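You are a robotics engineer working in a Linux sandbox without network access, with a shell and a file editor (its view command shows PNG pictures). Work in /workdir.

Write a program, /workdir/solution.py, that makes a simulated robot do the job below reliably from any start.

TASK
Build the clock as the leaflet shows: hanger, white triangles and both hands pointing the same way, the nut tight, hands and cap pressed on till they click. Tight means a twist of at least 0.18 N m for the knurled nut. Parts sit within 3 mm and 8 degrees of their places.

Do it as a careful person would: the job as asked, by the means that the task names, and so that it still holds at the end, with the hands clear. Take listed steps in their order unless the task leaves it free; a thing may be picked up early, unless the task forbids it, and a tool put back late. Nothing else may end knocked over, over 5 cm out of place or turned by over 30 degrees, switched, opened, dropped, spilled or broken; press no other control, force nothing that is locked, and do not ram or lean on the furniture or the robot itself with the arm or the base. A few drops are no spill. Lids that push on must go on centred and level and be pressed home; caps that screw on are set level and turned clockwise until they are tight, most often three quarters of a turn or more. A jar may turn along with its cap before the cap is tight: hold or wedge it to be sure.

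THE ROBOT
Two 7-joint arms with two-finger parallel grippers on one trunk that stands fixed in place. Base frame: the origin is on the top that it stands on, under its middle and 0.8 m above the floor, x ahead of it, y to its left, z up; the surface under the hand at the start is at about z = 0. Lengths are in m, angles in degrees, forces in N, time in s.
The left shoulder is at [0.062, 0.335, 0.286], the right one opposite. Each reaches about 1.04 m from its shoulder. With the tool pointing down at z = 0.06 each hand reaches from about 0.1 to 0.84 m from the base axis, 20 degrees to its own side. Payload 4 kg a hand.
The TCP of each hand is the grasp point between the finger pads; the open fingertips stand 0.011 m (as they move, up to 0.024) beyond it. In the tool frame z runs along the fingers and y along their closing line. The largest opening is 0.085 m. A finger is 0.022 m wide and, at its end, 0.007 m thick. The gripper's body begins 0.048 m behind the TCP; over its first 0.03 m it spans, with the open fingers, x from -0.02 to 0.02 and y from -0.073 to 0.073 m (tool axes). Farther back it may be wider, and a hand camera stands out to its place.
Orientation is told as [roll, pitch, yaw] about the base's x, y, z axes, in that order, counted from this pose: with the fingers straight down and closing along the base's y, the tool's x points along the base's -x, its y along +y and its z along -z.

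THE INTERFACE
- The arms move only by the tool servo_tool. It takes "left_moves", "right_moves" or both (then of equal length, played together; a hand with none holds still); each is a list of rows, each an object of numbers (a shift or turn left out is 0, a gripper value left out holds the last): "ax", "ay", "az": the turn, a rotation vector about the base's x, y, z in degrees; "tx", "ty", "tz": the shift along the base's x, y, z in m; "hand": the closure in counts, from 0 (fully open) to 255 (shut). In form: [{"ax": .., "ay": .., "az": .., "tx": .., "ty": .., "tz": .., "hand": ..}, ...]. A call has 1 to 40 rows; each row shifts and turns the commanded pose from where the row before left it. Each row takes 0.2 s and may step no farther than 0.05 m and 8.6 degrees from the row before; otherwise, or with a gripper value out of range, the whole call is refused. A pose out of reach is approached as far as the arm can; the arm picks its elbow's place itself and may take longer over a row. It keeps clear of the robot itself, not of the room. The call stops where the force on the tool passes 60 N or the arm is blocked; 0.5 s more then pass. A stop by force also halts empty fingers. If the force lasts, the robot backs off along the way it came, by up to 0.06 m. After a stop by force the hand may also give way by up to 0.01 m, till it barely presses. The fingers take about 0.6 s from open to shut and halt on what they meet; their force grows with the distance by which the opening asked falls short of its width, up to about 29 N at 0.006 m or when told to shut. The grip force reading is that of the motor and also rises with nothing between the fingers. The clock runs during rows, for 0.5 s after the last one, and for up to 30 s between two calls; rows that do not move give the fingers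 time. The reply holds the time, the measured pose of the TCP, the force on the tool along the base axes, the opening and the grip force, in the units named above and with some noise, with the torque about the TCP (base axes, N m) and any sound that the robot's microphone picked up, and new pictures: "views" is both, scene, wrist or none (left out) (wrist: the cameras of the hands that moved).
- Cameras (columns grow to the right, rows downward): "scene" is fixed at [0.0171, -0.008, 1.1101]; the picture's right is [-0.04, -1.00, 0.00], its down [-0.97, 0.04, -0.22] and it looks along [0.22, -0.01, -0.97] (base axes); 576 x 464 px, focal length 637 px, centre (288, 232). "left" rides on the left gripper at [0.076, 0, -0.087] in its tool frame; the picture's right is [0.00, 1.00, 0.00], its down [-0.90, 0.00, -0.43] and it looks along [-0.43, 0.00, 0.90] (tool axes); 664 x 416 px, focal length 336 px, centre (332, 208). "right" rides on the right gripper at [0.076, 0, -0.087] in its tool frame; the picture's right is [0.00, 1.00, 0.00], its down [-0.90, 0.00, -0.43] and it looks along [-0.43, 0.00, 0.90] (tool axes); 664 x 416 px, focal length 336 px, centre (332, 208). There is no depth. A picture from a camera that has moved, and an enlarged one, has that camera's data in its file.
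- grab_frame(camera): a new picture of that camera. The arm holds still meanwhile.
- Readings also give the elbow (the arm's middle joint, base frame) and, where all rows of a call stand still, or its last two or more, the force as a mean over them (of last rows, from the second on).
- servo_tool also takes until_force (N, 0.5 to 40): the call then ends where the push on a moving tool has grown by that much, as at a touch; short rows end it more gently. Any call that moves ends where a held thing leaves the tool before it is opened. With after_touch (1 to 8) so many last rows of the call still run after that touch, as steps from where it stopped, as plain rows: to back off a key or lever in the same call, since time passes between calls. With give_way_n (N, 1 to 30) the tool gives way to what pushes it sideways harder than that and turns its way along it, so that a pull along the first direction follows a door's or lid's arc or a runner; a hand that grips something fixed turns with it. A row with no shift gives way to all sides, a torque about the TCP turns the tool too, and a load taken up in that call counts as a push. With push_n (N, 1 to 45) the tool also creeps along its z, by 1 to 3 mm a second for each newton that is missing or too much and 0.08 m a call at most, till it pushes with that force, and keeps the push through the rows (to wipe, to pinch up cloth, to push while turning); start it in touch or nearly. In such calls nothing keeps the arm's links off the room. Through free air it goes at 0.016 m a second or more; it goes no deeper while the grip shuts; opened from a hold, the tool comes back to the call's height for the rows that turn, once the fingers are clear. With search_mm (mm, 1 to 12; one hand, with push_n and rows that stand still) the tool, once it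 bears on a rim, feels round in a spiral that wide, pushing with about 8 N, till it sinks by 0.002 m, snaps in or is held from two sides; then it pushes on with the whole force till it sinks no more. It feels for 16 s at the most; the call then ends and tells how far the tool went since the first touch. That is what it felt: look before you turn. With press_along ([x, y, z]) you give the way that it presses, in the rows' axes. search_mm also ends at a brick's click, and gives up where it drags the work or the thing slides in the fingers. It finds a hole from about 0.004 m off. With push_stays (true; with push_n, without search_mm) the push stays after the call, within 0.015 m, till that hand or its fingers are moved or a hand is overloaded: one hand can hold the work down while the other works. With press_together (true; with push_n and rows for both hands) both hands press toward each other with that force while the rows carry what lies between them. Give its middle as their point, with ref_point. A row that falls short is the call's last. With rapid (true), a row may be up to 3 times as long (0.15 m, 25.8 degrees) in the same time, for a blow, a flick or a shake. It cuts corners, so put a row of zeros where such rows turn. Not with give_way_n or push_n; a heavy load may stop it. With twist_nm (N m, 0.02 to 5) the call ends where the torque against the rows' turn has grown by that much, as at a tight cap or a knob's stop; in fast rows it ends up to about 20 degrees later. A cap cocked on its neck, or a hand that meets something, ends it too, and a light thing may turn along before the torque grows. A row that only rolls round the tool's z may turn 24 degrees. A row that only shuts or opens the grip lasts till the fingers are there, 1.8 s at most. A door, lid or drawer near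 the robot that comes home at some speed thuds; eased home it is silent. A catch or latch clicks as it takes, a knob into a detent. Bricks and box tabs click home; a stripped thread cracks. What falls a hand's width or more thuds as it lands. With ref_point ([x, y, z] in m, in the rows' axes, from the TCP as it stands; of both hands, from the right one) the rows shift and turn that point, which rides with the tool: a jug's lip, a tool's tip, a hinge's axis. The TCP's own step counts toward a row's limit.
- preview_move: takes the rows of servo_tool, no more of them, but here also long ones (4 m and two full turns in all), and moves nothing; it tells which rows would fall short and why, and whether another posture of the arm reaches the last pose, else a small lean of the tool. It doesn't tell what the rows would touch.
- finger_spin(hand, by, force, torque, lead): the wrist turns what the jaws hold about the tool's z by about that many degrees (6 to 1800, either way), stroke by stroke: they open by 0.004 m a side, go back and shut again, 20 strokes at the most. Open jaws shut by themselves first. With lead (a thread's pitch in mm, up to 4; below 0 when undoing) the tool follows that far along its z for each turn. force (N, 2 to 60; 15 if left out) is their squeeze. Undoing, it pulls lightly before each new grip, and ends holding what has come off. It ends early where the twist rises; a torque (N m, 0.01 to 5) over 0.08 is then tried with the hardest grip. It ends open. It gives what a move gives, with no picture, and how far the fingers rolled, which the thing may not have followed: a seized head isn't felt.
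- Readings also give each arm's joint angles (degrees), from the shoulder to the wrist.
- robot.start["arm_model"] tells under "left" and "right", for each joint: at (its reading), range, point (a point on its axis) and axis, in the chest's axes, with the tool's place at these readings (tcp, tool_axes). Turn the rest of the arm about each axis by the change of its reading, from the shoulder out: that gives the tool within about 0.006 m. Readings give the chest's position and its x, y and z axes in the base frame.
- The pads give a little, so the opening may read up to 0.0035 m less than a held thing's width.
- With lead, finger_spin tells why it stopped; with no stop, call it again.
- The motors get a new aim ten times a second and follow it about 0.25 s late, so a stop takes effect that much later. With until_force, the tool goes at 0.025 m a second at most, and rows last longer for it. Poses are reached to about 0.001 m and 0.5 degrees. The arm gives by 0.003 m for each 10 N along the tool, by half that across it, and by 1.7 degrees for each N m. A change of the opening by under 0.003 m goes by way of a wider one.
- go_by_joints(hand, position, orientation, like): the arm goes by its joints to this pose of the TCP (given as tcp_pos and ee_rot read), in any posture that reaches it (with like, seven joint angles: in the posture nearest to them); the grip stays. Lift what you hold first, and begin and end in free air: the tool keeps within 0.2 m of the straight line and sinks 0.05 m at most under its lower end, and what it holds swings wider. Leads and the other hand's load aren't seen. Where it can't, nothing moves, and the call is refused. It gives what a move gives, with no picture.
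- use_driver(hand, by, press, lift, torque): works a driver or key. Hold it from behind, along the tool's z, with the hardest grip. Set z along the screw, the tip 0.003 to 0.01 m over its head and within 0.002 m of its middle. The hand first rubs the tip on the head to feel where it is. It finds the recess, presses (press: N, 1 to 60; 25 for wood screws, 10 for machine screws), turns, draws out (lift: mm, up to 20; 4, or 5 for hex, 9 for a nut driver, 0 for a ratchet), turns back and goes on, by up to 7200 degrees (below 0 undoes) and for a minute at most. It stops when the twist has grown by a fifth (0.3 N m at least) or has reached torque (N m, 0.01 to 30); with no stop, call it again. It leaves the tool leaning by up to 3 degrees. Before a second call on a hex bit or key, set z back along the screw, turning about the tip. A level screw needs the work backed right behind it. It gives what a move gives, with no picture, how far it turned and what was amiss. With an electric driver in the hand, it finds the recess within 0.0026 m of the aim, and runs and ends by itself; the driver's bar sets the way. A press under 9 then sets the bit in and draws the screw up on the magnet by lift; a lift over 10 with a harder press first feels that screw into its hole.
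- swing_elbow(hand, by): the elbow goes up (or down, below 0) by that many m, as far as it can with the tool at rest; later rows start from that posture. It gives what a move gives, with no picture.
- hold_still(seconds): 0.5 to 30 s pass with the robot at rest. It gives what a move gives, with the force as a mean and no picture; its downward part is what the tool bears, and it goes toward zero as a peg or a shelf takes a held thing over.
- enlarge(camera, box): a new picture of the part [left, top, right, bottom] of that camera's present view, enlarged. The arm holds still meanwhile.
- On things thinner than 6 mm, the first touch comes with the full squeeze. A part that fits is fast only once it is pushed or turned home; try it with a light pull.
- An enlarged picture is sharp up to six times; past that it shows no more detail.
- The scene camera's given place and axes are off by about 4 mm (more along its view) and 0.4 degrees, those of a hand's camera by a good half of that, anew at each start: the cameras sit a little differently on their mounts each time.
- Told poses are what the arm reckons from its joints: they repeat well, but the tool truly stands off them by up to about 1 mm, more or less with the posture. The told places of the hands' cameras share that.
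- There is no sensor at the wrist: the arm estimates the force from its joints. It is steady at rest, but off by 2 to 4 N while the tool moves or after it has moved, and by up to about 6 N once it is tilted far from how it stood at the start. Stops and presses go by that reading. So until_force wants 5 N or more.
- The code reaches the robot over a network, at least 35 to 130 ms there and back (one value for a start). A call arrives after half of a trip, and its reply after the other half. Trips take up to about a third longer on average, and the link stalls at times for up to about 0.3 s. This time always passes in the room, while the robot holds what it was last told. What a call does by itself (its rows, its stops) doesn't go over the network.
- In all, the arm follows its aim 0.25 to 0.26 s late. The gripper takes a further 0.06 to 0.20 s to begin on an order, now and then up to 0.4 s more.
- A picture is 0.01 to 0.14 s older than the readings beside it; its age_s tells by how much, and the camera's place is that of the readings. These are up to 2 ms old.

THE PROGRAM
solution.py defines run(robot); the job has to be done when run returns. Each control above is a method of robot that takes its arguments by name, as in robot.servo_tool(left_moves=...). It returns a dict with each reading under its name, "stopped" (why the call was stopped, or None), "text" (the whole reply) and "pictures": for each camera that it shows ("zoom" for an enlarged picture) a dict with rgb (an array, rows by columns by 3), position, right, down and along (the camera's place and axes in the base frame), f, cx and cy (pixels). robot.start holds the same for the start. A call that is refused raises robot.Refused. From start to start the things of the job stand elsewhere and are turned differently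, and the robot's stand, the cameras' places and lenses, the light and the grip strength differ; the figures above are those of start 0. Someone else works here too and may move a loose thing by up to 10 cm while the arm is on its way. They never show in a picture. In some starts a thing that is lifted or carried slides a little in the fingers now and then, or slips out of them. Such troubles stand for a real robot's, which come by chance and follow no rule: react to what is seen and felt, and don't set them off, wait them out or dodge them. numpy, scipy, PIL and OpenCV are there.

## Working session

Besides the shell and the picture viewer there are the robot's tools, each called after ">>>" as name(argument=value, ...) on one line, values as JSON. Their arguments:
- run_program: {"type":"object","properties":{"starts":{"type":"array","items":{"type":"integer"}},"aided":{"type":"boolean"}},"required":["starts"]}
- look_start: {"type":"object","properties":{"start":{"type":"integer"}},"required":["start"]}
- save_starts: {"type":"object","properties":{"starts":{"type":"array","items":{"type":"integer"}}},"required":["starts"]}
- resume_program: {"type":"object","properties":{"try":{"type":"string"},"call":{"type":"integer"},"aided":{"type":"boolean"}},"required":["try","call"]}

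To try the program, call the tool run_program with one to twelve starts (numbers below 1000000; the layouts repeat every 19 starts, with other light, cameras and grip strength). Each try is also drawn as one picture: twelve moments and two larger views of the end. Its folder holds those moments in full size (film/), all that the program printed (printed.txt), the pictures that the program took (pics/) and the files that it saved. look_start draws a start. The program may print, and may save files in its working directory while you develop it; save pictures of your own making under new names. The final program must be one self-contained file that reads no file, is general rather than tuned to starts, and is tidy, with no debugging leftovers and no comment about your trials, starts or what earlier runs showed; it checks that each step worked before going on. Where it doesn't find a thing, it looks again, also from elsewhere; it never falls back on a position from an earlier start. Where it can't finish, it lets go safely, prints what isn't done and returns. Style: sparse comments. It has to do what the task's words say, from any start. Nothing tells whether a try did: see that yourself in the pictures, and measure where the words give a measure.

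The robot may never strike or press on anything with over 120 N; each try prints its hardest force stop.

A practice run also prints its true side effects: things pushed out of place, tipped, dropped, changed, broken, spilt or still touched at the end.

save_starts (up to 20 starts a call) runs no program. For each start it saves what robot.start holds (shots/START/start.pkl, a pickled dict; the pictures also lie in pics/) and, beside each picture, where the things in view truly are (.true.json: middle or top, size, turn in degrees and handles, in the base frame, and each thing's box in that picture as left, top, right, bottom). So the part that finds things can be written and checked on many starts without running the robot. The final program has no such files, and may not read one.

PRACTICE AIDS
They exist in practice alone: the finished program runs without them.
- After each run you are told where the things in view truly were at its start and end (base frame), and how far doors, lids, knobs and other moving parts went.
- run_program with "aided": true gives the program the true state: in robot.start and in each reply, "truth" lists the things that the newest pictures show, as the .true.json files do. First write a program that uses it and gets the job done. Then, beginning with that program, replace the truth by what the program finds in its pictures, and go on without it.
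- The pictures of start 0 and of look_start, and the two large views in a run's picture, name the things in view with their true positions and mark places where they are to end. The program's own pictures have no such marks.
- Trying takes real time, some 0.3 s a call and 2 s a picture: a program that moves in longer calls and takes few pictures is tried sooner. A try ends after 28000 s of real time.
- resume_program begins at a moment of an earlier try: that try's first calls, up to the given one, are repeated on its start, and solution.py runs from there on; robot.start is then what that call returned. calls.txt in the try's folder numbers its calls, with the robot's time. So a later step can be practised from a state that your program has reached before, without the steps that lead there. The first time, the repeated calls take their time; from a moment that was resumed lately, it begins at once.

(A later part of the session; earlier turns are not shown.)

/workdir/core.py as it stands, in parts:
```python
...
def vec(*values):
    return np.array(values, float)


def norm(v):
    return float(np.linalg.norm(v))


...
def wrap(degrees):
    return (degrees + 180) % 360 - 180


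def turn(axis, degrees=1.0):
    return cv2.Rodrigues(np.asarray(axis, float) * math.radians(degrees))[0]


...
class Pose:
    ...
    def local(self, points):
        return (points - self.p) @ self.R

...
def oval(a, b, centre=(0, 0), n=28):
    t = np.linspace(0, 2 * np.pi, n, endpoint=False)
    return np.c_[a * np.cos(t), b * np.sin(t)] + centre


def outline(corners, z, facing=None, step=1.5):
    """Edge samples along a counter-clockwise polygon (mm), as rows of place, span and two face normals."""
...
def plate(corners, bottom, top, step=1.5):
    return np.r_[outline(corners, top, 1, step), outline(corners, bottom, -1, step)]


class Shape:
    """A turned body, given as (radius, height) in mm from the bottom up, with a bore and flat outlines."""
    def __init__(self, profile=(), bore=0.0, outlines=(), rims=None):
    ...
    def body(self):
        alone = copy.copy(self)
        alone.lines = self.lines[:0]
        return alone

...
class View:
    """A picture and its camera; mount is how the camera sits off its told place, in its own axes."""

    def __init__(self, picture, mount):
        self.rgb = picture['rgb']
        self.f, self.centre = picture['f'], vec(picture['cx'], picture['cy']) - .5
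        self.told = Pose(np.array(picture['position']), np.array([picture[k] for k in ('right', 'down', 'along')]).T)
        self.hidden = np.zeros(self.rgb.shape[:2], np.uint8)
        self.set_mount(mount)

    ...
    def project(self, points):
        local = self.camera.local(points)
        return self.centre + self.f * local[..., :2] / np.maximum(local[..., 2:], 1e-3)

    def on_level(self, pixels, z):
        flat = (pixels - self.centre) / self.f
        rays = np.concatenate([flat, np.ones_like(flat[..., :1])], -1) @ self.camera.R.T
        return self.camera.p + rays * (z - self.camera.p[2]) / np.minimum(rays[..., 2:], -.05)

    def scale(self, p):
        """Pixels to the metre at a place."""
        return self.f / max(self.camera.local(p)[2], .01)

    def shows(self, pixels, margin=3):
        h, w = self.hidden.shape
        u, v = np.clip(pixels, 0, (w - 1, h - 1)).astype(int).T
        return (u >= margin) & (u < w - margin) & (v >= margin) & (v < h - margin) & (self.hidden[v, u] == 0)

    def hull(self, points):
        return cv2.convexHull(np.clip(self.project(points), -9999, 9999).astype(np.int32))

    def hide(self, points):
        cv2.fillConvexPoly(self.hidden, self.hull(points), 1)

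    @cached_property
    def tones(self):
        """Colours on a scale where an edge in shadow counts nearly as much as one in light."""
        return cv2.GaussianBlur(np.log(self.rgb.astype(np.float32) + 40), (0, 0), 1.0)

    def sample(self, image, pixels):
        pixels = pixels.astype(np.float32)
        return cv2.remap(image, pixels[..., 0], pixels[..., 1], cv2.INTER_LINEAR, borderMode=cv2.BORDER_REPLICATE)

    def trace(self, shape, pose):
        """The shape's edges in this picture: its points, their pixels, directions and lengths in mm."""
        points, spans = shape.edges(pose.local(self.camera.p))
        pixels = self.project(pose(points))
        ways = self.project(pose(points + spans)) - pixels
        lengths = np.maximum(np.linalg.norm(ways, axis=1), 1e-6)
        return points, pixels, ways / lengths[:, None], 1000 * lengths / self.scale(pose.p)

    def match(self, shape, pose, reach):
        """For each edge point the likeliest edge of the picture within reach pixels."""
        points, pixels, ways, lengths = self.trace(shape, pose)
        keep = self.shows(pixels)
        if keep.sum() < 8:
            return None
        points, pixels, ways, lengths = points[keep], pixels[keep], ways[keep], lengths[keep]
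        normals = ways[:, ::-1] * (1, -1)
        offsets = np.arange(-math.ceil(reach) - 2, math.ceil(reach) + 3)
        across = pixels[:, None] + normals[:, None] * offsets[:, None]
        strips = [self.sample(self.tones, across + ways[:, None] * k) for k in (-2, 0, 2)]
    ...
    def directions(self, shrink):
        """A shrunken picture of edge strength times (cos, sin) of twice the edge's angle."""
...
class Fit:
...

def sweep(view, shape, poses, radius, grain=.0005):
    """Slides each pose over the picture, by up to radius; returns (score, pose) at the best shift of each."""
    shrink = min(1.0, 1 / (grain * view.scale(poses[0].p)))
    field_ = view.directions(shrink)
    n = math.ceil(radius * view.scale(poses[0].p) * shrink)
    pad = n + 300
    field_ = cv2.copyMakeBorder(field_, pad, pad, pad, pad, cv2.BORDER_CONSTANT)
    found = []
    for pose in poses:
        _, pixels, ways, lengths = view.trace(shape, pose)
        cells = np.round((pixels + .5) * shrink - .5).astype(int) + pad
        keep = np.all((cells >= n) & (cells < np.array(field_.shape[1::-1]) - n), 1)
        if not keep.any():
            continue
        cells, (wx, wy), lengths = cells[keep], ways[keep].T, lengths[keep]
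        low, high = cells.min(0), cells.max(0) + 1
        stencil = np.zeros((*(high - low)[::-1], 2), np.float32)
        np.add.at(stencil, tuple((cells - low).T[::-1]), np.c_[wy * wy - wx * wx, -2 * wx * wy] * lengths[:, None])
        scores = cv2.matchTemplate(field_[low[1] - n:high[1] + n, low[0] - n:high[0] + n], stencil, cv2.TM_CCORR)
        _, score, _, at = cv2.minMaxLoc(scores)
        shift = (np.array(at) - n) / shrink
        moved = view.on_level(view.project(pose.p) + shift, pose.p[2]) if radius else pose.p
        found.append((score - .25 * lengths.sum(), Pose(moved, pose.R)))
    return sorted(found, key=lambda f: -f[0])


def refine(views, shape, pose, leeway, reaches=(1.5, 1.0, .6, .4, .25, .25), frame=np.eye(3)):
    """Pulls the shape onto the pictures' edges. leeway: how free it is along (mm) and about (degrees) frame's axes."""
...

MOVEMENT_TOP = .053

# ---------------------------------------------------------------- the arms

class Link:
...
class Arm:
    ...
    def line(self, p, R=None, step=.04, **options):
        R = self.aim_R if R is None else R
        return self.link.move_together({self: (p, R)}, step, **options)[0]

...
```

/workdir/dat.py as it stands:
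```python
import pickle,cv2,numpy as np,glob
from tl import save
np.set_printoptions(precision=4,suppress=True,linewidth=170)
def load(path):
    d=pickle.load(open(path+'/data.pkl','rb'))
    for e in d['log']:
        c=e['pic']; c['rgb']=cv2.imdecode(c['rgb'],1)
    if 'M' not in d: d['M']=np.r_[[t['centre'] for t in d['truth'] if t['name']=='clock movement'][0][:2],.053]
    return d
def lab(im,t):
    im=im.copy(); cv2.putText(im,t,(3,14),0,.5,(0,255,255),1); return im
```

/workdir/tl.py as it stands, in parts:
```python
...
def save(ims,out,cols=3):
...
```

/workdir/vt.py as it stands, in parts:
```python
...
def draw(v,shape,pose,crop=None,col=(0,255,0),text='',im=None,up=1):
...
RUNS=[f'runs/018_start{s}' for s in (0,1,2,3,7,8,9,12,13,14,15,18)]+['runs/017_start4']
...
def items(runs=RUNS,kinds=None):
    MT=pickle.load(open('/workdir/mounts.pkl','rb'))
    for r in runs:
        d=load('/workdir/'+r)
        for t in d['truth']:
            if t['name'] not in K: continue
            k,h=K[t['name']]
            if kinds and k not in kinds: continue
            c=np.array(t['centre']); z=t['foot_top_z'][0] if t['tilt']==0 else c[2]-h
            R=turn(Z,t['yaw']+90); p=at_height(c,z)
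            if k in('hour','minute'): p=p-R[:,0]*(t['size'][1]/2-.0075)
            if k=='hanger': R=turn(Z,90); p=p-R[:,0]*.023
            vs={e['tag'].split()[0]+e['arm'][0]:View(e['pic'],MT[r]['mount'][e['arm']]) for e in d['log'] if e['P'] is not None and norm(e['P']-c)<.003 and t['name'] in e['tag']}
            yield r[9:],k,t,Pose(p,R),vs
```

View /workdir/v/a.png

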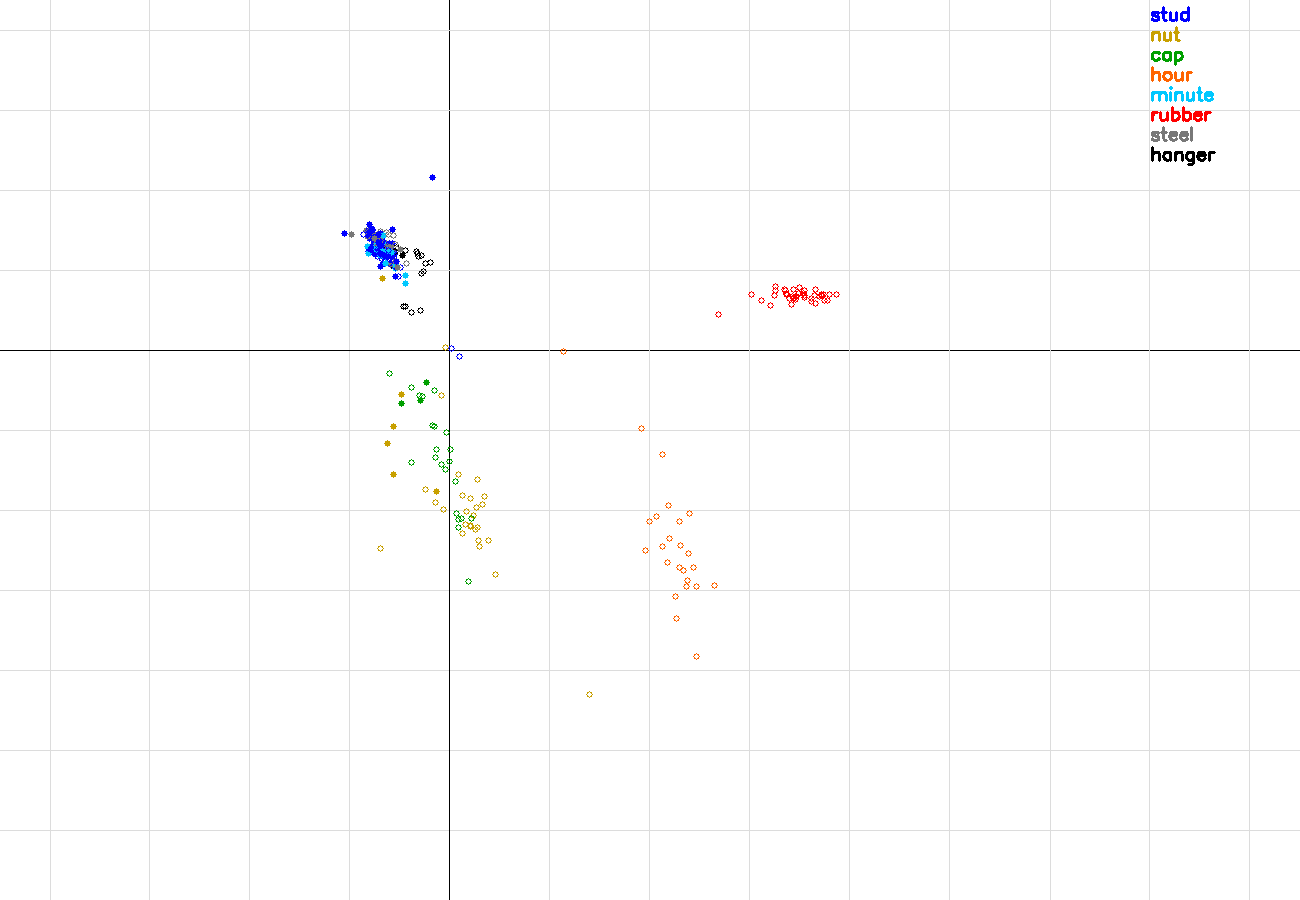

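View /workdir/v/b.png

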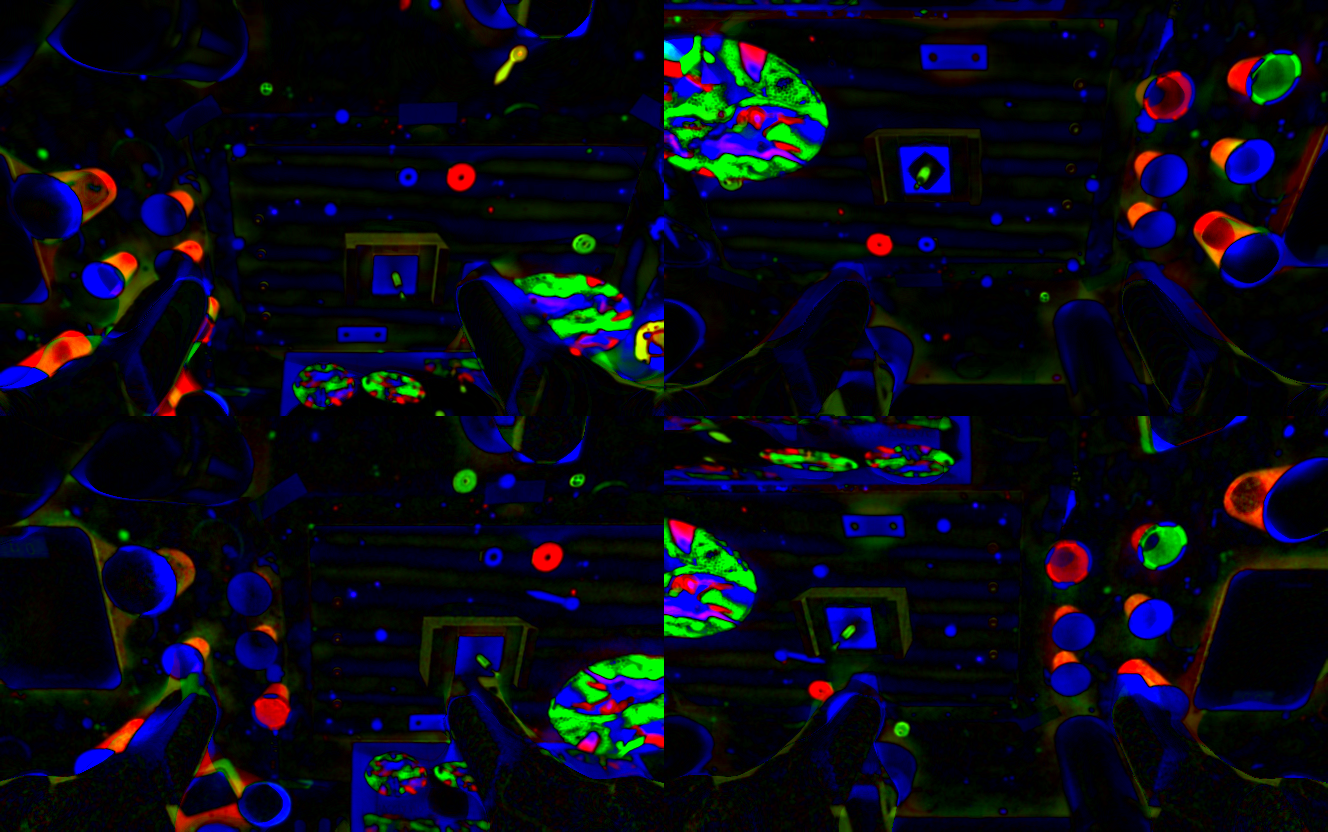

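```bash
cd /workdir; python - <<'E'
s=open('src/b_fit.py').read()
s=s.replace('''def sweep(view, shape, poses, radius, grain=.0005):
    """Slides each pose over the picture, by up to radius; returns (score, pose) at the best shift of each."""
    shrink = min(1.0, 1 / (grain * view.scale(poses[0].p)))
    field_ = view.directions(shrink)
''','''def sweep(view, shape, poses, radius, grain=.0005, within=None):
    """Slides each pose over the picture, by up to radius; returns (score, pose) at the best shift of each."""
    shrink = min(1.0, 1 / (grain * view.scale(poses[0].p)))
    field_ = view.directions(shrink)
    if within is not None:
        near = cv2.resize(within.astype(np.float32), field_.shape[1::-1], interpolation=cv2.INTER_AREA)
        field_ *= .2 + .8 * cv2.dilate(near, np.ones((7, 7), np.uint8))[..., None]
''')
s=s.replace("    def __init__(self, picture, mount):\n        self.rgb = picture['rgb']\n","    def __init__(self, picture, mount, ground=None):\n        self.rgb, self.ground = picture['rgb'], ground\n")
s=s.replace('''    def sample(self, image, pixels):''','''    @cached_property
    def tint(self):
        """How much redder and bluer than the table each pixel is."""
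        logs = np.log(cv2.GaussianBlur(self.rgb.astype(np.float32), (0, 0), .8) + 12)
        tint = logs[..., ::2] - logs[..., 1:2]
        if self.ground is None:
            some = tint[:260:4, ::4].reshape(-1, 2)
            self.ground = np.median(some[some[:, 0] - some[:, 1] > np.median(some[:, 0] - some[:, 1]) - .1], 0)
        return tint - self.ground

    @cached_property
    def colours(self):
        red, blue = self.tint[..., 0], self.tint[..., 1]
        light = self.rgb[..., 1] / np.median(self.rgb[:260:4, ::4, 1])
        grey = (blue - red > .22) & (blue < .5) & (red < .02) & (red > -.3)
        return {'white': grey & (light > 1.05), 'grey': grey & (light > .5),
                'gold': (blue < -.16) & (red < .22) & (red > -.2) & (red + .35 * blue < 0),
                'orange': (red > .22) & (blue < -.13), 'red': (red > .4) & (blue > -.1) & (blue < .35)}

    def sample(self, image, pixels):''')
s=s.replace('''

MOVEMENT_TOP = .053
''','')
open('src/b_fit.py','w').write(s)
E
cat > src/b_kit.py <<'E'

# ---------------------------------------------------------------- the kit

BOARD_TOP, BLOCK_TOP, MOVEMENT_TOP, FACE_BOTTOM, FACE_TOP = .009, .017, .053, .059, .065


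@dataclass(eq=False)
class Kind:
    name: str
    shape: Shape
    colours: tuple
    area: tuple
    width: float
    height: float
    length: float = 0.0
    two_sided: bool = False

    middle = property(lambda self: self.height / 2 * Z)
    size = property(lambda self: max(self.width / 2, self.height / 2, self.length))


def ring(radius, height, bore, **more):
    return Shape([(radius, 0), (radius, height)], bore, **more)


def clock_hand(bore, root, knee, wide, tip):
    return ring(7.5, 10, bore, outlines=[plate([(0, -root), (knee, -wide), (tip, 0), (knee, wide), (0, root)], 0, 2)])


HANGER = Kind('hanger', Shape(outlines=[
    outline([(-11.7, -11.8), (57.7, -11.8), (57.7, 11.8), (-11.7, 11.8)], 2),
    outline(oval(4.75, 4.75), 2), outline(oval(5.3, 5.3, (46, 0)), 2)]),
    ('grey',), (700, 2300), .024, .002, .058, True)
RUBBER = Kind('rubber washer', ring(16.85, 4, 4.6), ('red',), (350, 1400), .034, .004, two_sided=True)
STEEL = Kind('steel washer', Shape([(10.8, 1.9), (10.8, 2)], rims=[(10.8, 2), (4.8, 2)]),
             ('grey',), (130, 600), .022, .002, two_sided=True)
NUT = Kind('knurled nut', Shape([(12.8, 0), (12.9, 8.5), (12.55, 9)], 4.35, rims=[(12.8, 0), (12.6, 9)]),
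           ('gold', 'white'), (60, 1000), .025, .009, two_sided=True)
STUD = Kind('stud', Shape([(1.5, 0), (2.5, 2), (2.5, 6), (7, 6), (7, 14.6), (5.6, 16)]),
            ('grey', 'white'), (70, 420), .014, .016)
HOUR = Kind('hour hand', clock_hand(3.1, 2.05, 26.8, 5.95, 38), ('orange',), (70, 800), .015, .01, .038)
MINUTE = Kind('minute hand', clock_hand(2, 2.8, 42, 4, 60), ('grey', 'white'), (110, 900), .015, .01, .06)
CAP = Kind('cap', Shape([(6.5, 0), (6.5, 8), (5.2, 9.6), (3, 10.6), (0, 11)], rims=[(6.5, 0), (6.5, 8)]),
           ('gold',), (35, 330), .013, .011)

SHAFT = [(4, 0), (4, 24.3), (2.8, 24.3), (2.8, 34.9), (2.1, 36), (1.6, 36), (1.6, 48.9), (.9, 50)]
MOVEMENT = Shape(SHAFT, outlines=[outline([(11.2, y - 5.05), (25.2, y), (11.2, y + 5.05)], .2) for y in (-19.6, 19.6)])


def painted(view, kind):
    return np.any([view.colours[c] for c in kind.colours], 0)


def blobs(view, kind, level=.012):
    """Places of the patches whose colour and size would suit a kind of part."""
    found = []
    for colour in kind.colours:
        mask = (view.colours[colour] & (view.hidden == 0)).astype(np.uint8)
        mask = cv2.morphologyEx(mask, cv2.MORPH_OPEN, np.ones((2, 2), np.uint8))
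        _, _, stats, centres = cv2.connectedComponentsWithStats(mask)
        for (_, _, w, h, count), centre in zip(stats[1:], centres[1:]):
            p = view.on_level(centre, level)
            per_mm = view.scale(p) / 1000
            longest = 1.4 * (kind.length + kind.width + kind.height / 2) * 1000
            if kind.area[0] < count / per_mm ** 2 < kind.area[1] and max(w, h) / per_mm < longest:
                found.append(p)
    return found


def leanings(kind):
    tilts = {0: 1, 22: 6, 45: 10, 68: 12, 90: 12}
    if not kind.two_sided:
        tilts.update({135: 8, 180: 1})
    return [turn(turn(Z, 360 * i / n) @ Y, tilt) for tilt, n in tilts.items() for i in range(n)]


FREE = (8, 8, 8, 20, 20, 10)


def identify(view, kind, middle, radius):
    """The best pose of a part whose middle, or hub, lies within radius of a place."""
    within, shape = painted(view, kind), kind.shape
    if kind is HANGER:
        spins = [Pose(middle, turn(Z, a)) for a in range(0, 360, 6)]
        starts = [pose for _, pose in sweep(view, shape, spins, radius, .001, within)[:4]]
    else:
        poses = [Pose(middle - R @ kind.middle, R) for R in leanings(kind)]
        starts = [pose for _, pose in sweep(view, shape.body(), poses[:1], radius, within=within)
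                  + sweep(view, shape.body(), poses[1:], radius, within=within)[:5]]
        if kind.length:
            hubs = starts[:1] + [refine([view], shape.body(), pose, FREE).pose for pose in starts[1:4]]
            hubs += [hub @ Pose(kind.height * Z, turn(X, 180)) for hub in hubs]
            spun = [sweep(view, shape, [hub @ Pose(0 * Z, turn(Z, a)) for a in range(0, 360, 5)], .002, .0009, within)
                    for hub in hubs]
            starts = [pose for s in spun for _, pose in s[:1]]
    reaches = (2.5, 2, 1.5, 1, .6, .4, .25, .25) if kind.length else (1.2, .8, .6, .4, .25, .25)
    fits = [refine([view], shape, pose, FREE, reaches) for pose in starts]
    best = max(fits, key=lambda fit: fit.gain + .1 * abs(fit.gain) * (fit.pose.tilt < 8), default=Fit(Pose(middle)))
    return best if suits_colour(view, kind, best.pose) else Fit(best.pose)


def suits_colour(view, kind, pose):
    r = .38 * kind.width
    pixels = view.project(pose(np.c_[oval(r, r), np.full(28, .7 * kind.height)]))
    pixels = pixels[view.shows(pixels)]
    return len(pixels) > 6 and view.sample(painted(view, kind).astype(np.float32), pixels[None]).mean() > .4

E
cat src/*.py > core.py
cat >> vt.py <<'E'
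KINDS=dict(stud=STUD,nut=NUT,hour=HOUR,minute=MINUTE,cap=CAP,hanger=HANGER,rubber=RUBBER,steel=STEEL)
E
python - <<'E'
s=open('/workdir/vt.py').read()
s=s.replace("        for t in d['truth']:\n","        G={}\n        for e in d['log']:\n            if e['tag']=='surveyB': v=View(e['pic'],np.zeros(6)); v.tint; G[e['arm']]=v.ground\n        for t in d['truth']:\n")
s=s.replace("View(e['pic'],MT[r]['mount'][e['arm']])","View(e['pic'],MT[r]['mount'][e['arm']],G.get(e['arm']))")
open('/workdir/vt.py','w').write(s)
E
cat > t_id.py <<'E'
from vt import *
import time
rng=np.random.default_rng(0); bad=[]; st={}
for r,k,t,p,vs in items(kinds=sys.argv[1:] or None):
    kind=KINDS[k]
    for n,v in vs.items():
        c=np.array(t['centre']); t0=time.time()
        f=identify(v,kind,c+rng.normal(0,1,3)*[.002,.002,.003],.008+kind.length*.55)
        mid=f.pose(kind.middle+X*(kind.length-kind.width/2)/2*(kind.length>0))
        e=mid-c; ok=norm(e)<(.012 if 'far' in n else .005) and abs(f.pose.tilt-t['tilt'])<10 and f.support>.55
        if kind.length and t['tilt']==0: ok&=abs(wrap(f.pose.yaw-p.yaw))<5
        st.setdefault((k,n[:3]),[]).append((ok,f.support,norm(e)*1e3,abs(f.pose.tilt-t['tilt']),time.time()-t0))
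        if not ok: bad.append(draw(v,kind.shape,f.pose,260,text=f'{r} {k} {n} {f.support:.2f} t{f.pose.tilt:.0f} e{norm(e)*1e3:.0f}'[2:]))
for k,a in st.items():
    a=np.array(a); g=a[a[:,0]>0]; print(k,len(g),'/',len(a),'sup min/med',g[:,1].min().round(2),np.median(g[:,1]).round(2),'err',np.percentile(g[:,2],[50,95]).round(1),'tilt',np.percentile(g[:,3],[50,95]).round(1),'t',a[:,4].mean().round(2))
print(len(bad))
if bad: save(bad[:42],'v/a.png',7)
E
time python t_id.py
```

```text
('hanger', 'hov') 12 / 12 sup min/med 0.99 0.99 err [1.4 2.2] tilt [0.5 0.9] t 0.14
('hanger', 'nea') 12 / 12 sup min/med 0.97 0.98 err [1.7 2.2] tilt [1.3 3. ] t 0.14
('rubber', 'hov') 12 / 12 sup min/med 0.78 0.95 err [1.8 2.6] tilt [2.  2.3] t 0.11
('rubber', 'nea') 12 / 12 sup min/med 0.73 0.88 err [1.3 2.1] tilt [0.3 4.1] t 0.1
('steel', 'hov') 3 / 12 sup min/med 0.83 0.84 err [3.5 3.7] tilt [5.1 6.6] t 0.09
('steel', 'nea') 10 / 12 sup min/med 0.75 0.87 err [3.9 4.6] tilt [0.6 4.9] t 0.08
('stud', 'far') 103 / 111 sup min/med 0.64 0.89 err [1.6 3.7] tilt [0.4 1.1] t 0.11
('stud', 'hov') 52 / 52 sup min/med 0.64 0.9 err [1.3 2.2] tilt [0.4 0.9] t 0.11
('stud', 'nea') 52 / 52 sup min/med 0.68 0.92 err [1.  1.7] tilt [0.2 0.4] t 0.1
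('nut', 'far') 25 / 26 sup min/med 0.56 0.82 err [5.8 8.1] tilt [0.7 3.8] t 0.1
('nut', 'hov') 12 / 12 sup min/med 0.56 0.84 err [2.6 4.3] tilt [2.  3.1] t 0.1
('nut', 'nea') 10 / 11 sup min/med 0.76 0.81 err [1.7 3.4] tilt [0.9 3.9] t 0.1
('hour', 'far') 25 / 28 sup min/med 0.75 0.86 err [6.3 9.7] tilt [2. 3.] t 0.7
('hour', 'hov') 6 / 11 sup min/med 0.7 0.88 err [2.9 4.1] tilt [1.1 1.9] t 0.7
('hour', 'nea') 7 / 11 sup min/med 0.73 0.87 err [1.6 3.5] tilt [0.8 1.9] t 0.69
('minute', 'far') 25 / 30 sup min/med 0.67 0.82 err [3.8 9. ] tilt [2.  2.7] t 0.86
('minute', 'hov') 12 / 12 sup min/med 0.76 0.94 err [1.6 3.9] tilt [1.2 2.8] t 0.86
('minute', 'nea') 4 / 12 sup min/med 0.82 0.91 err [2.4 3.4] tilt [1.3 2.9] t 0.79
('cap', 'far') 27 / 28 sup min/med 0.63 0.93 err [2.  3.5] tilt [0.6 2.8] t 0.09
('cap', 'hov') 13 / 13 sup min/med 0.86 0.92 err [2.2 3.5] tilt [0.5 1.5] t 0.09
('cap', 'nea') 12 / 13 sup min/med 0.92 0.94 err [0.9 1.3] tilt [0.4 0.5] t 0.08
48
real	2m6.249s
user	2m6.222s
sys	0m0.176s
```

View /workdir/v/a.png

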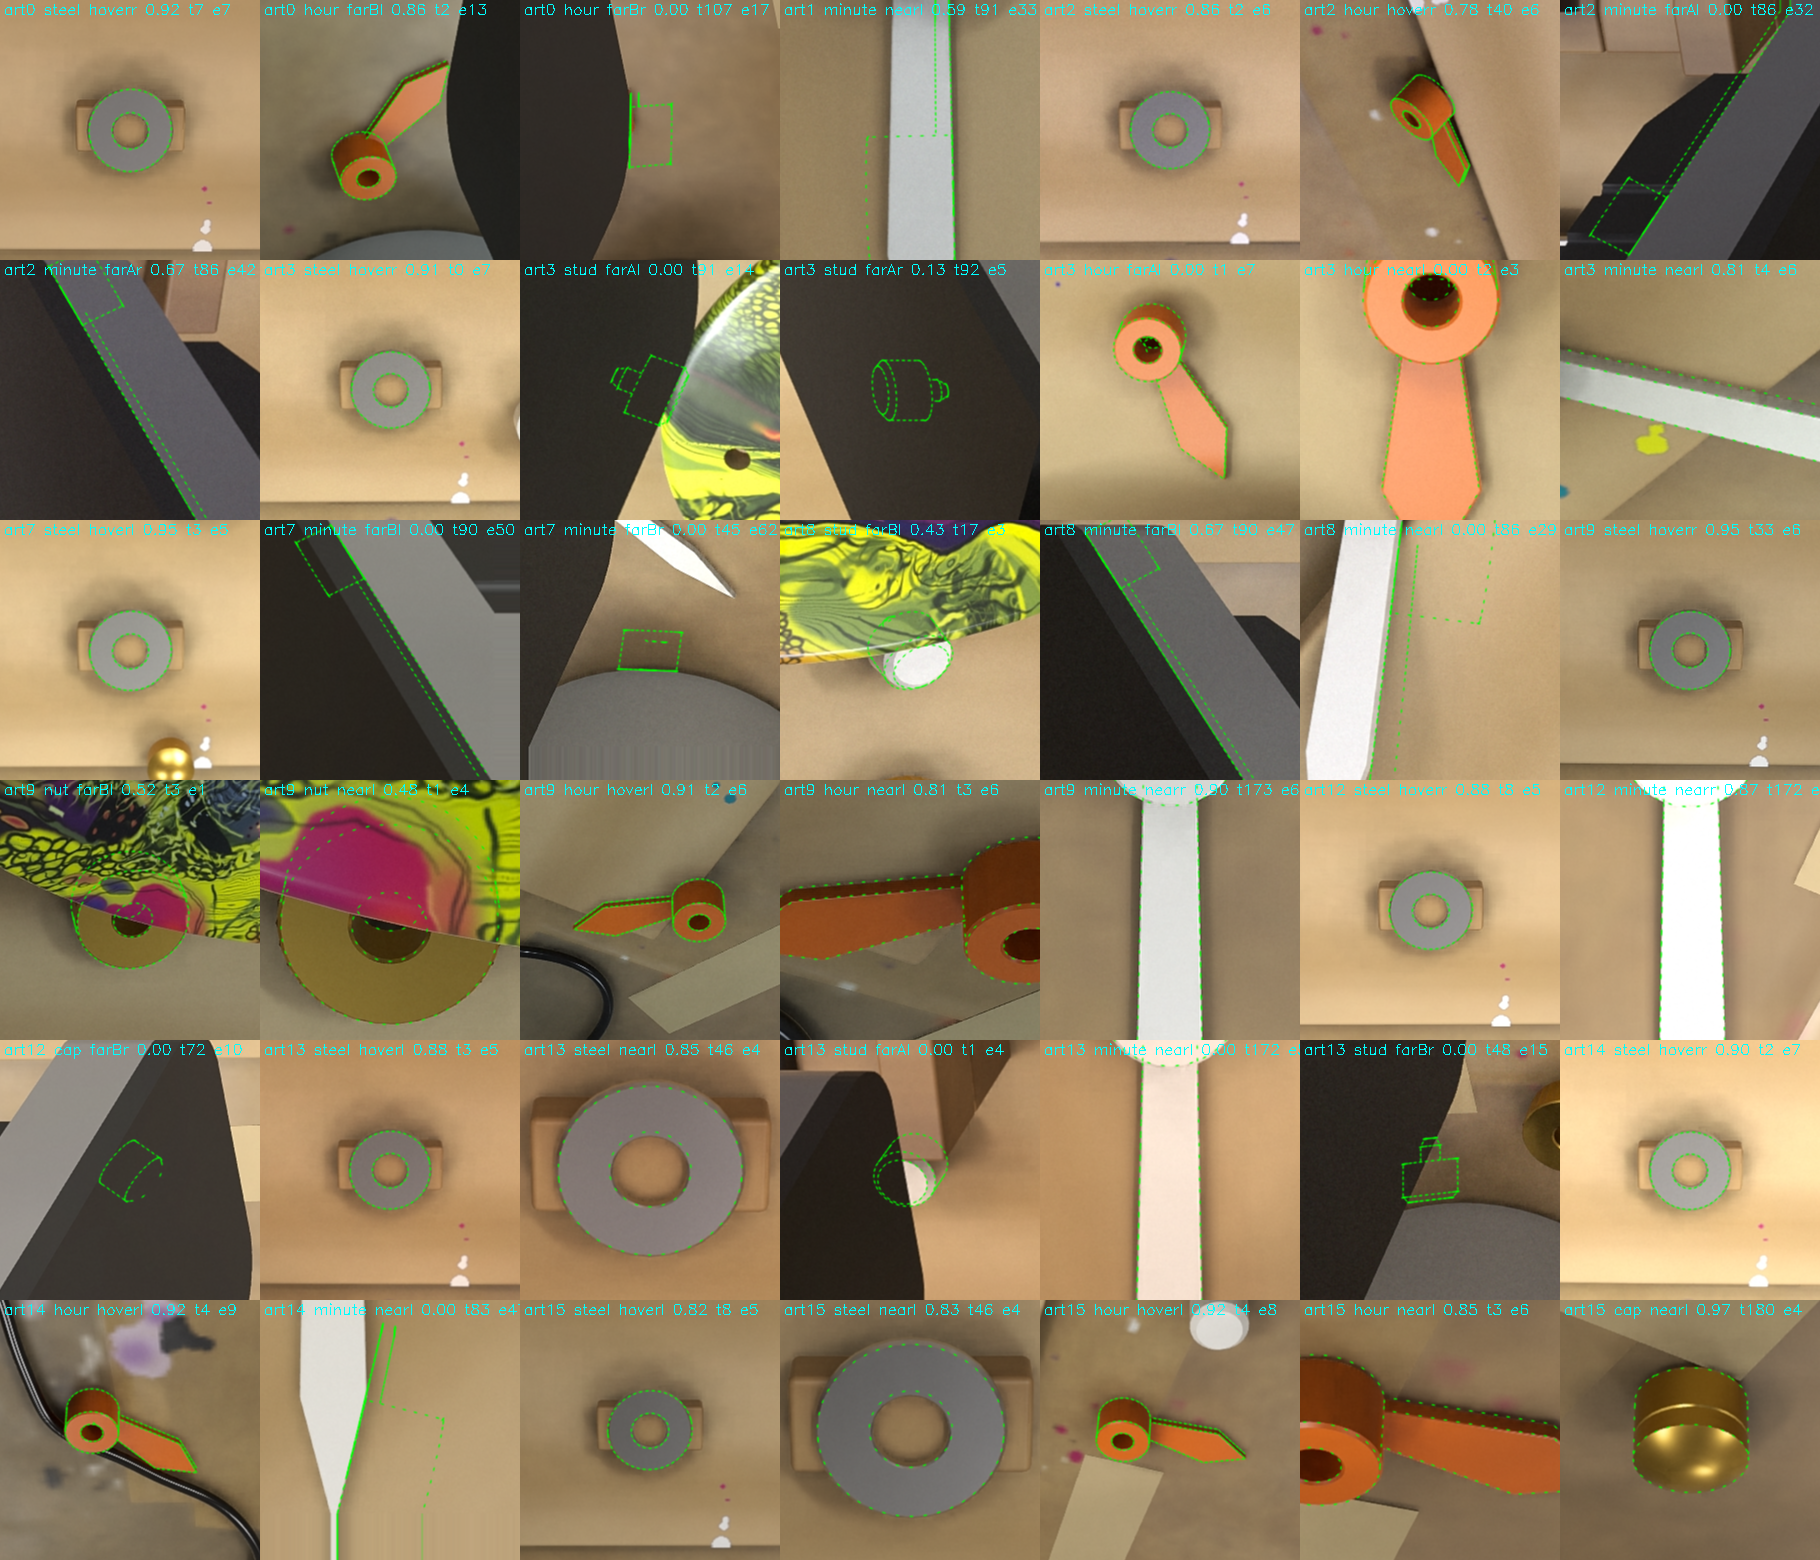

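```bash
cd /workdir; cat > /tmp/a.py <<'E'
import sys; sys.path.insert(0,'/workdir')
from vt import *
MT=pickle.load(open('mounts.pkl','rb'))
def mk(P):
    a,b,r0,r1,hx,hy,tb,tt,tw,ty=P
    return Shape(outlines=[outline(oval(a,b,n=96),6,step=5),outline(oval(r0,r0,n=16),6),outline([(tb,ty-tw),(tt,ty),(tb,ty+tw)],6.2)]+[outline(oval(r1,r1,c,12),6) for c in((hx,0),(-hx,0),(0,hy),(0,-hy))])
P=np.array([71.7,104.7,4.5,2.9,58.5,89,32,50,8,0]); D=[]
for r in RUNS[:12]:
    d=load(r); e=[e for e in d['log'] if e['tag']=='face'][0]
    D.append((View(e['pic'],MT[r]['mount']['left']),Pose(d['M']+[.065,.2,.006])))
for it in range(4):
    S=mk(P); its=[(v,refine([v],S,sweep(v,S,[p],.006,.001)[0][1],[3,3,.1,.1,.1,3],(2,1.5,1,.6,.5))) for v,p in D]
    def sc(P):
        S=mk(P); t=0
        for v,f in its:
            m=v.match(S,f.pose,2); t+=np.sum(m.strength*np.exp(-m.offsets**2/1)*m.lengths)/m.lengths.sum()
        return t/len(its)
    for j in range(len(P)):
        c=[]
        for dd in(0,-1,1,-.3,.3):
            Q=P.copy();Q[j]+=dd*(1 if it<2 else .3);c.append((sc(Q),tuple(Q)))
        P=np.array(max(c)[1])
e=np.array([np.r_[(f.pose.p-p.p)*1e3,f.pose.yaw,f.support] for (v,f),(_,p) in zip(its,D)])
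print(P.round(2),sc(P),e.mean(0),e.std(0))
save([draw(v,mk(P),f.pose,up=1.4,col=(0,255,255)) for v,f in its[:4]],'v/a.png',2)
E
python /tmp/a.py
```

```text
[ 71.61 104.31   4.5    0.3   60.1   90.9   30.18  48.7    8.21  -0.18] 0.7914143521093496 [ 0.6654  0.2163 -0.0139 -0.1676  0.8816] [0.4699 0.755  0.0453 0.1568 0.0227]
```

View /workdir/v/a.png

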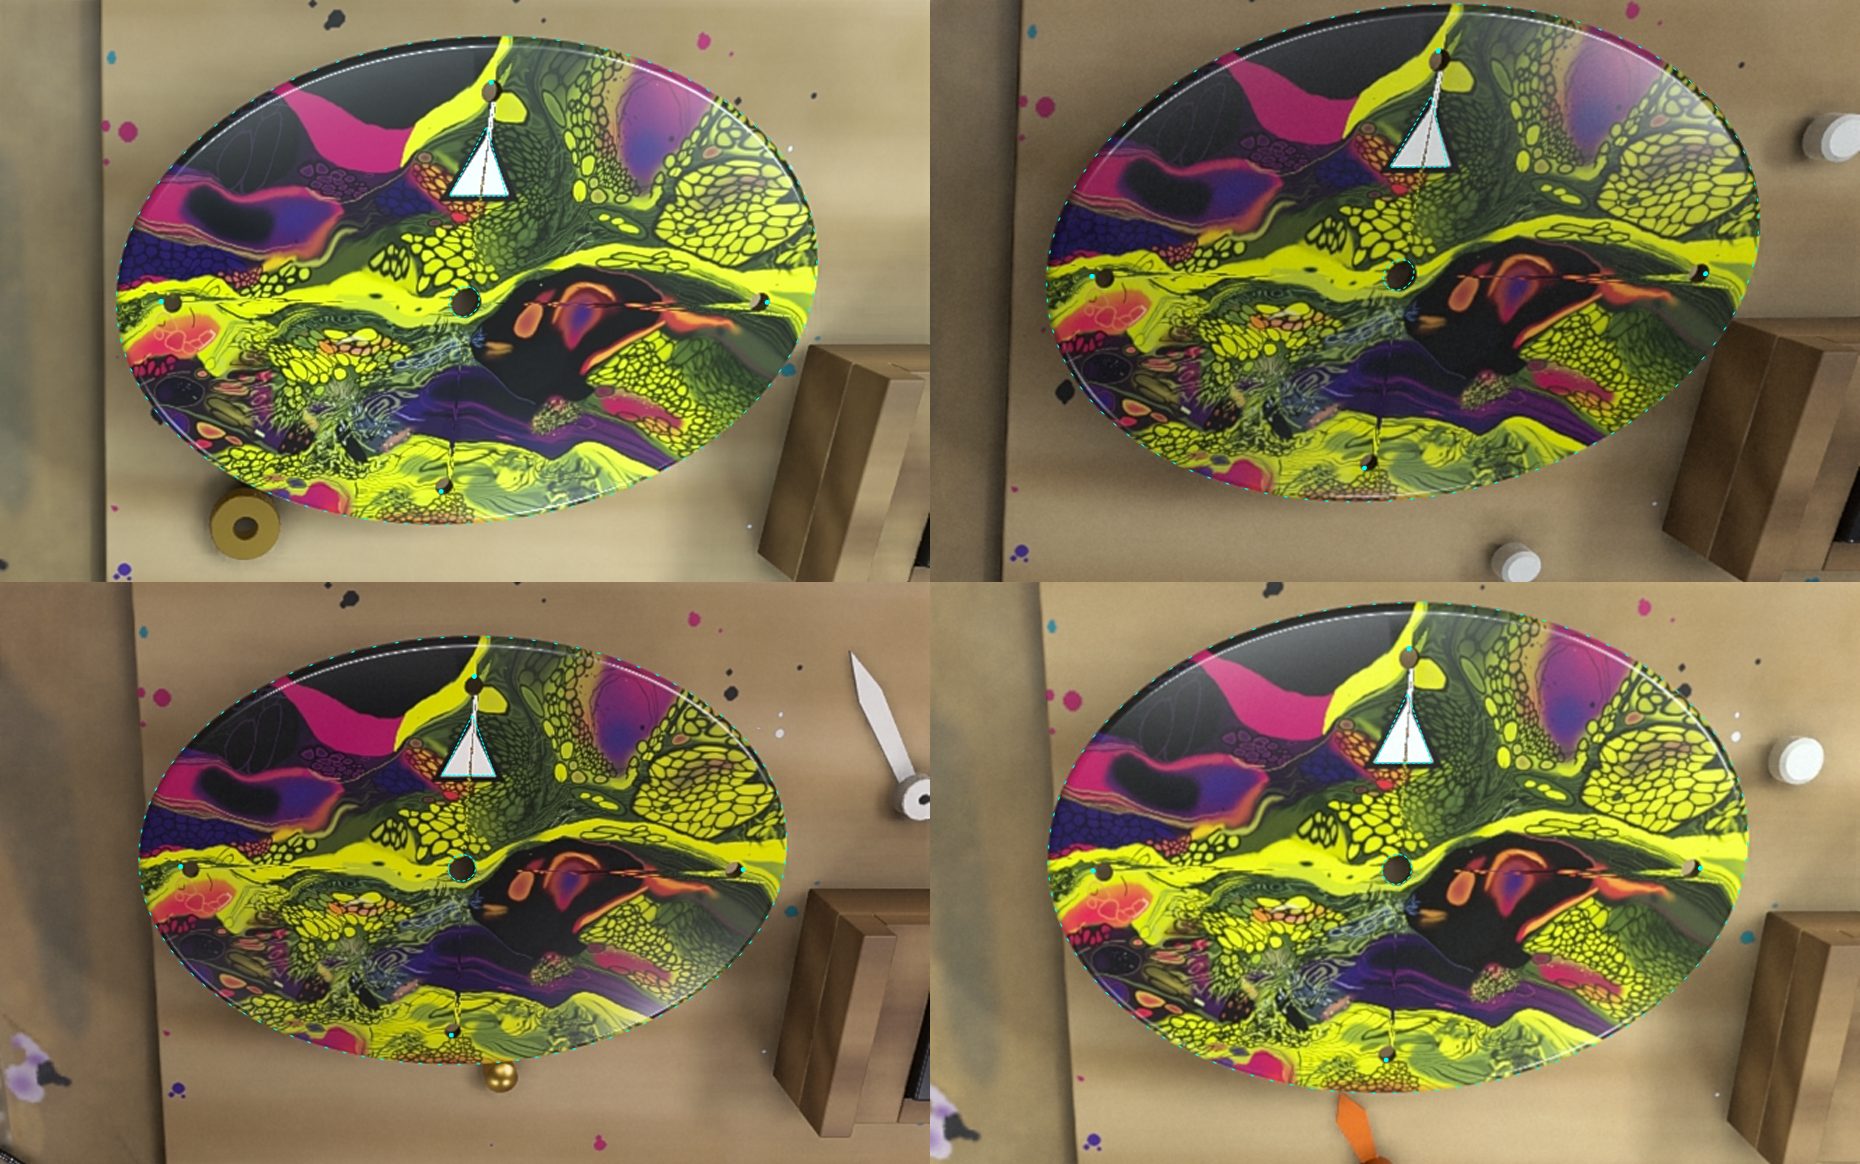

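```bash
cd /workdir; cat > /tmp/a.py <<'E'
import sys; sys.path.insert(0,'/workdir')
from vt import *
MT=pickle.load(open('mounts.pkl','rb'))
D=[]
for r in RUNS[:12]:
    d=load(r); e=[e for e in d['log'] if e['tag']=='face'][0]
    D.append((View(e['pic'],MT[r]['mount']['left']),Pose(d['M']+[.065,.2,.006])))
for a,b,z,bot in((71.6,104.4,6,0),(71.8,104.8,5,0),(72,105,4,0),(72,105,3,0),(72,105,4.5,1)):
    S=Shape(outlines=[plate(oval(a,b,n=96),0,z,5) if bot else outline(oval(a,b,n=96),z,step=5)])
    out=[]
    for v,p in D:
        f=refine([v],S,sweep(v,S,[p],.006,.001)[0][1],[3,3,.1,.1,.1,3],(2,1.5,1,.6,.5)); o=[f.support,*(f.pose.p-p.p)[:2]*1e3,f.pose.yaw]
        for c,r in(((0,0),4.5),((58.5,0),2.8),((-58.5,0),2.8),((0,89),2.8),((0,-89),2.8)):
            H=Shape(outlines=[outline(oval(r,r,n=16),6)]); q=f.pose@Pose(vec(*c,0)/1e3)
            g=refine([v],H,sweep(v,H,[q],.002,.0003)[0][1],[3,3,.01,0,0,0],(1,.6,.5)); o+=list(f.pose.local(g.pose.p)[:2]*1e3)
        out.append(o)
    out=np.array(out); print(a,b,z,bot,np.median(out,0).round(2),'\n   ',out.std(0).round(2))
E
python /tmp/a.py
```

```text
71.6 104.4 6 0 [  0.93   0.7    0.38  -0.15  -0.33  -0.21  57.69  -0.2  -58.35  -0.38  -0.43  87.77  -0.03 -88.24] 
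    [0.06 0.47 0.78 0.17 0.19 0.56 0.21 0.48 0.18 0.64 0.35 0.53 0.19 0.57]
71.8 104.8 5 0 [  0.92   0.51   0.09  -0.16  -0.15  -0.05  57.8    0.12 -58.15  -0.23  -0.2   87.95   0.16 -88.01] 
    [0.08 0.45 0.6  0.19 0.14 0.35 0.16 0.42 0.16 0.41 0.3  0.31 0.2  0.38]
72 105 4 0 [  0.93   0.33   0.01  -0.15   0.02   0.1   58.03   0.24 -57.97  -0.09  -0.01  88.08   0.33 -87.87] 
    [0.06 0.44 0.47 0.18 0.09 0.13 0.17 0.34 0.13 0.19 0.27 0.1  0.19 0.18]
72 105 3 0 [  0.93   0.11  -0.21  -0.04   0.14   0.17  58.09   0.31 -57.83   0.06   0.26  88.12   0.31 -87.64] 
    [0.11 0.69 0.44 0.19 0.51 0.25 0.56 0.36 0.52 0.28 0.67 0.29 0.47 0.28]
72 105 4.5 1 [  0.86   0.31  -0.    -0.14   0.01   0.05  58.04   0.16 -57.99  -0.09  -0.01  88.1    0.32 -88.  ] 
    [0.08 0.44 0.43 0.21 0.13 0.18 0.16 0.39 0.17 0.27 0.47 0.23 0.22 0.19]
```

```bash
cd /workdir; ls runs/015_start6/pics runs/016_start6/pics | head -40; cat > /tmp/a.py <<'E'
import sys; sys.path.insert(0,'/workdir')
from vt import *
MT=pickle.load(open('mounts.pkl','rb'))
def rect(v,o,z,half,res=.0005,g=.02):
    a=np.arange(half[1],-half[1],-res);b=np.arange(half[0],-half[0],-res)
    Y_,X_=np.meshgrid(a,b); P=np.dstack([X_+o[0],Y_+o[1],np.full(X_.shape,z)])
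    im=v.sample(v.rgb,v.project(P)); ov=im.copy()
    for k in range(-30,30):
        x=int((half[1]-k*g)/res);y=int((half[0]-k*g)/res); col=(0,255,255) if k%5==0 else (0,0,255)
        cv2.line(ov,(x,0),(x,1999),col);cv2.line(ov,(0,y),(1999,y),col)
    return cv2.addWeighted(im,.7,ov,.3,0)
r=RUNS[4]; d=load(r); L={e['tag']+e['arm'][0]:View(e['pic'],MT[r]['mount'][e['arm']]) for e in d['log']}
print(d['M'])
save([rect(L['surveyBr'],d['M']+[0,-.1,0],.017,(.18,.2)),rect(L['surveyAr'],[.1,-.2],0,(.18,.26),.00065),rect(L['surveyAl'],[.1,.2],0,(.18,.26),.00065),rect(L['surveyBl'],[.1,.0],0,(.18,.2))],'v/a.png',2)
E
python /tmp/a.py
```

```text
runs/015_start6/pics:
193_left.json
193_left.png
200_left.json
200_left.png
203_left.json
203_left.png
207_left.json
207_left.png
211_left.json
211_left.png
214_left.json
214_left.png
218_left.json
218_left.png
222_left.json
222_left.png
227_left.json
227_left.png
231_left.json
231_left.png
235_left.json
235_left.png
240_left.json
240_left.png
244_left.json
244_left.png
249_left.json
249_left.png
253_left.json
253_left.png
257_left.json
257_left.png
262_left.json
262_left.png
266_left.json
266_left.png

runs/016_start6/pics:
275_zoom.json
[0.335 0.04  0.053]
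```

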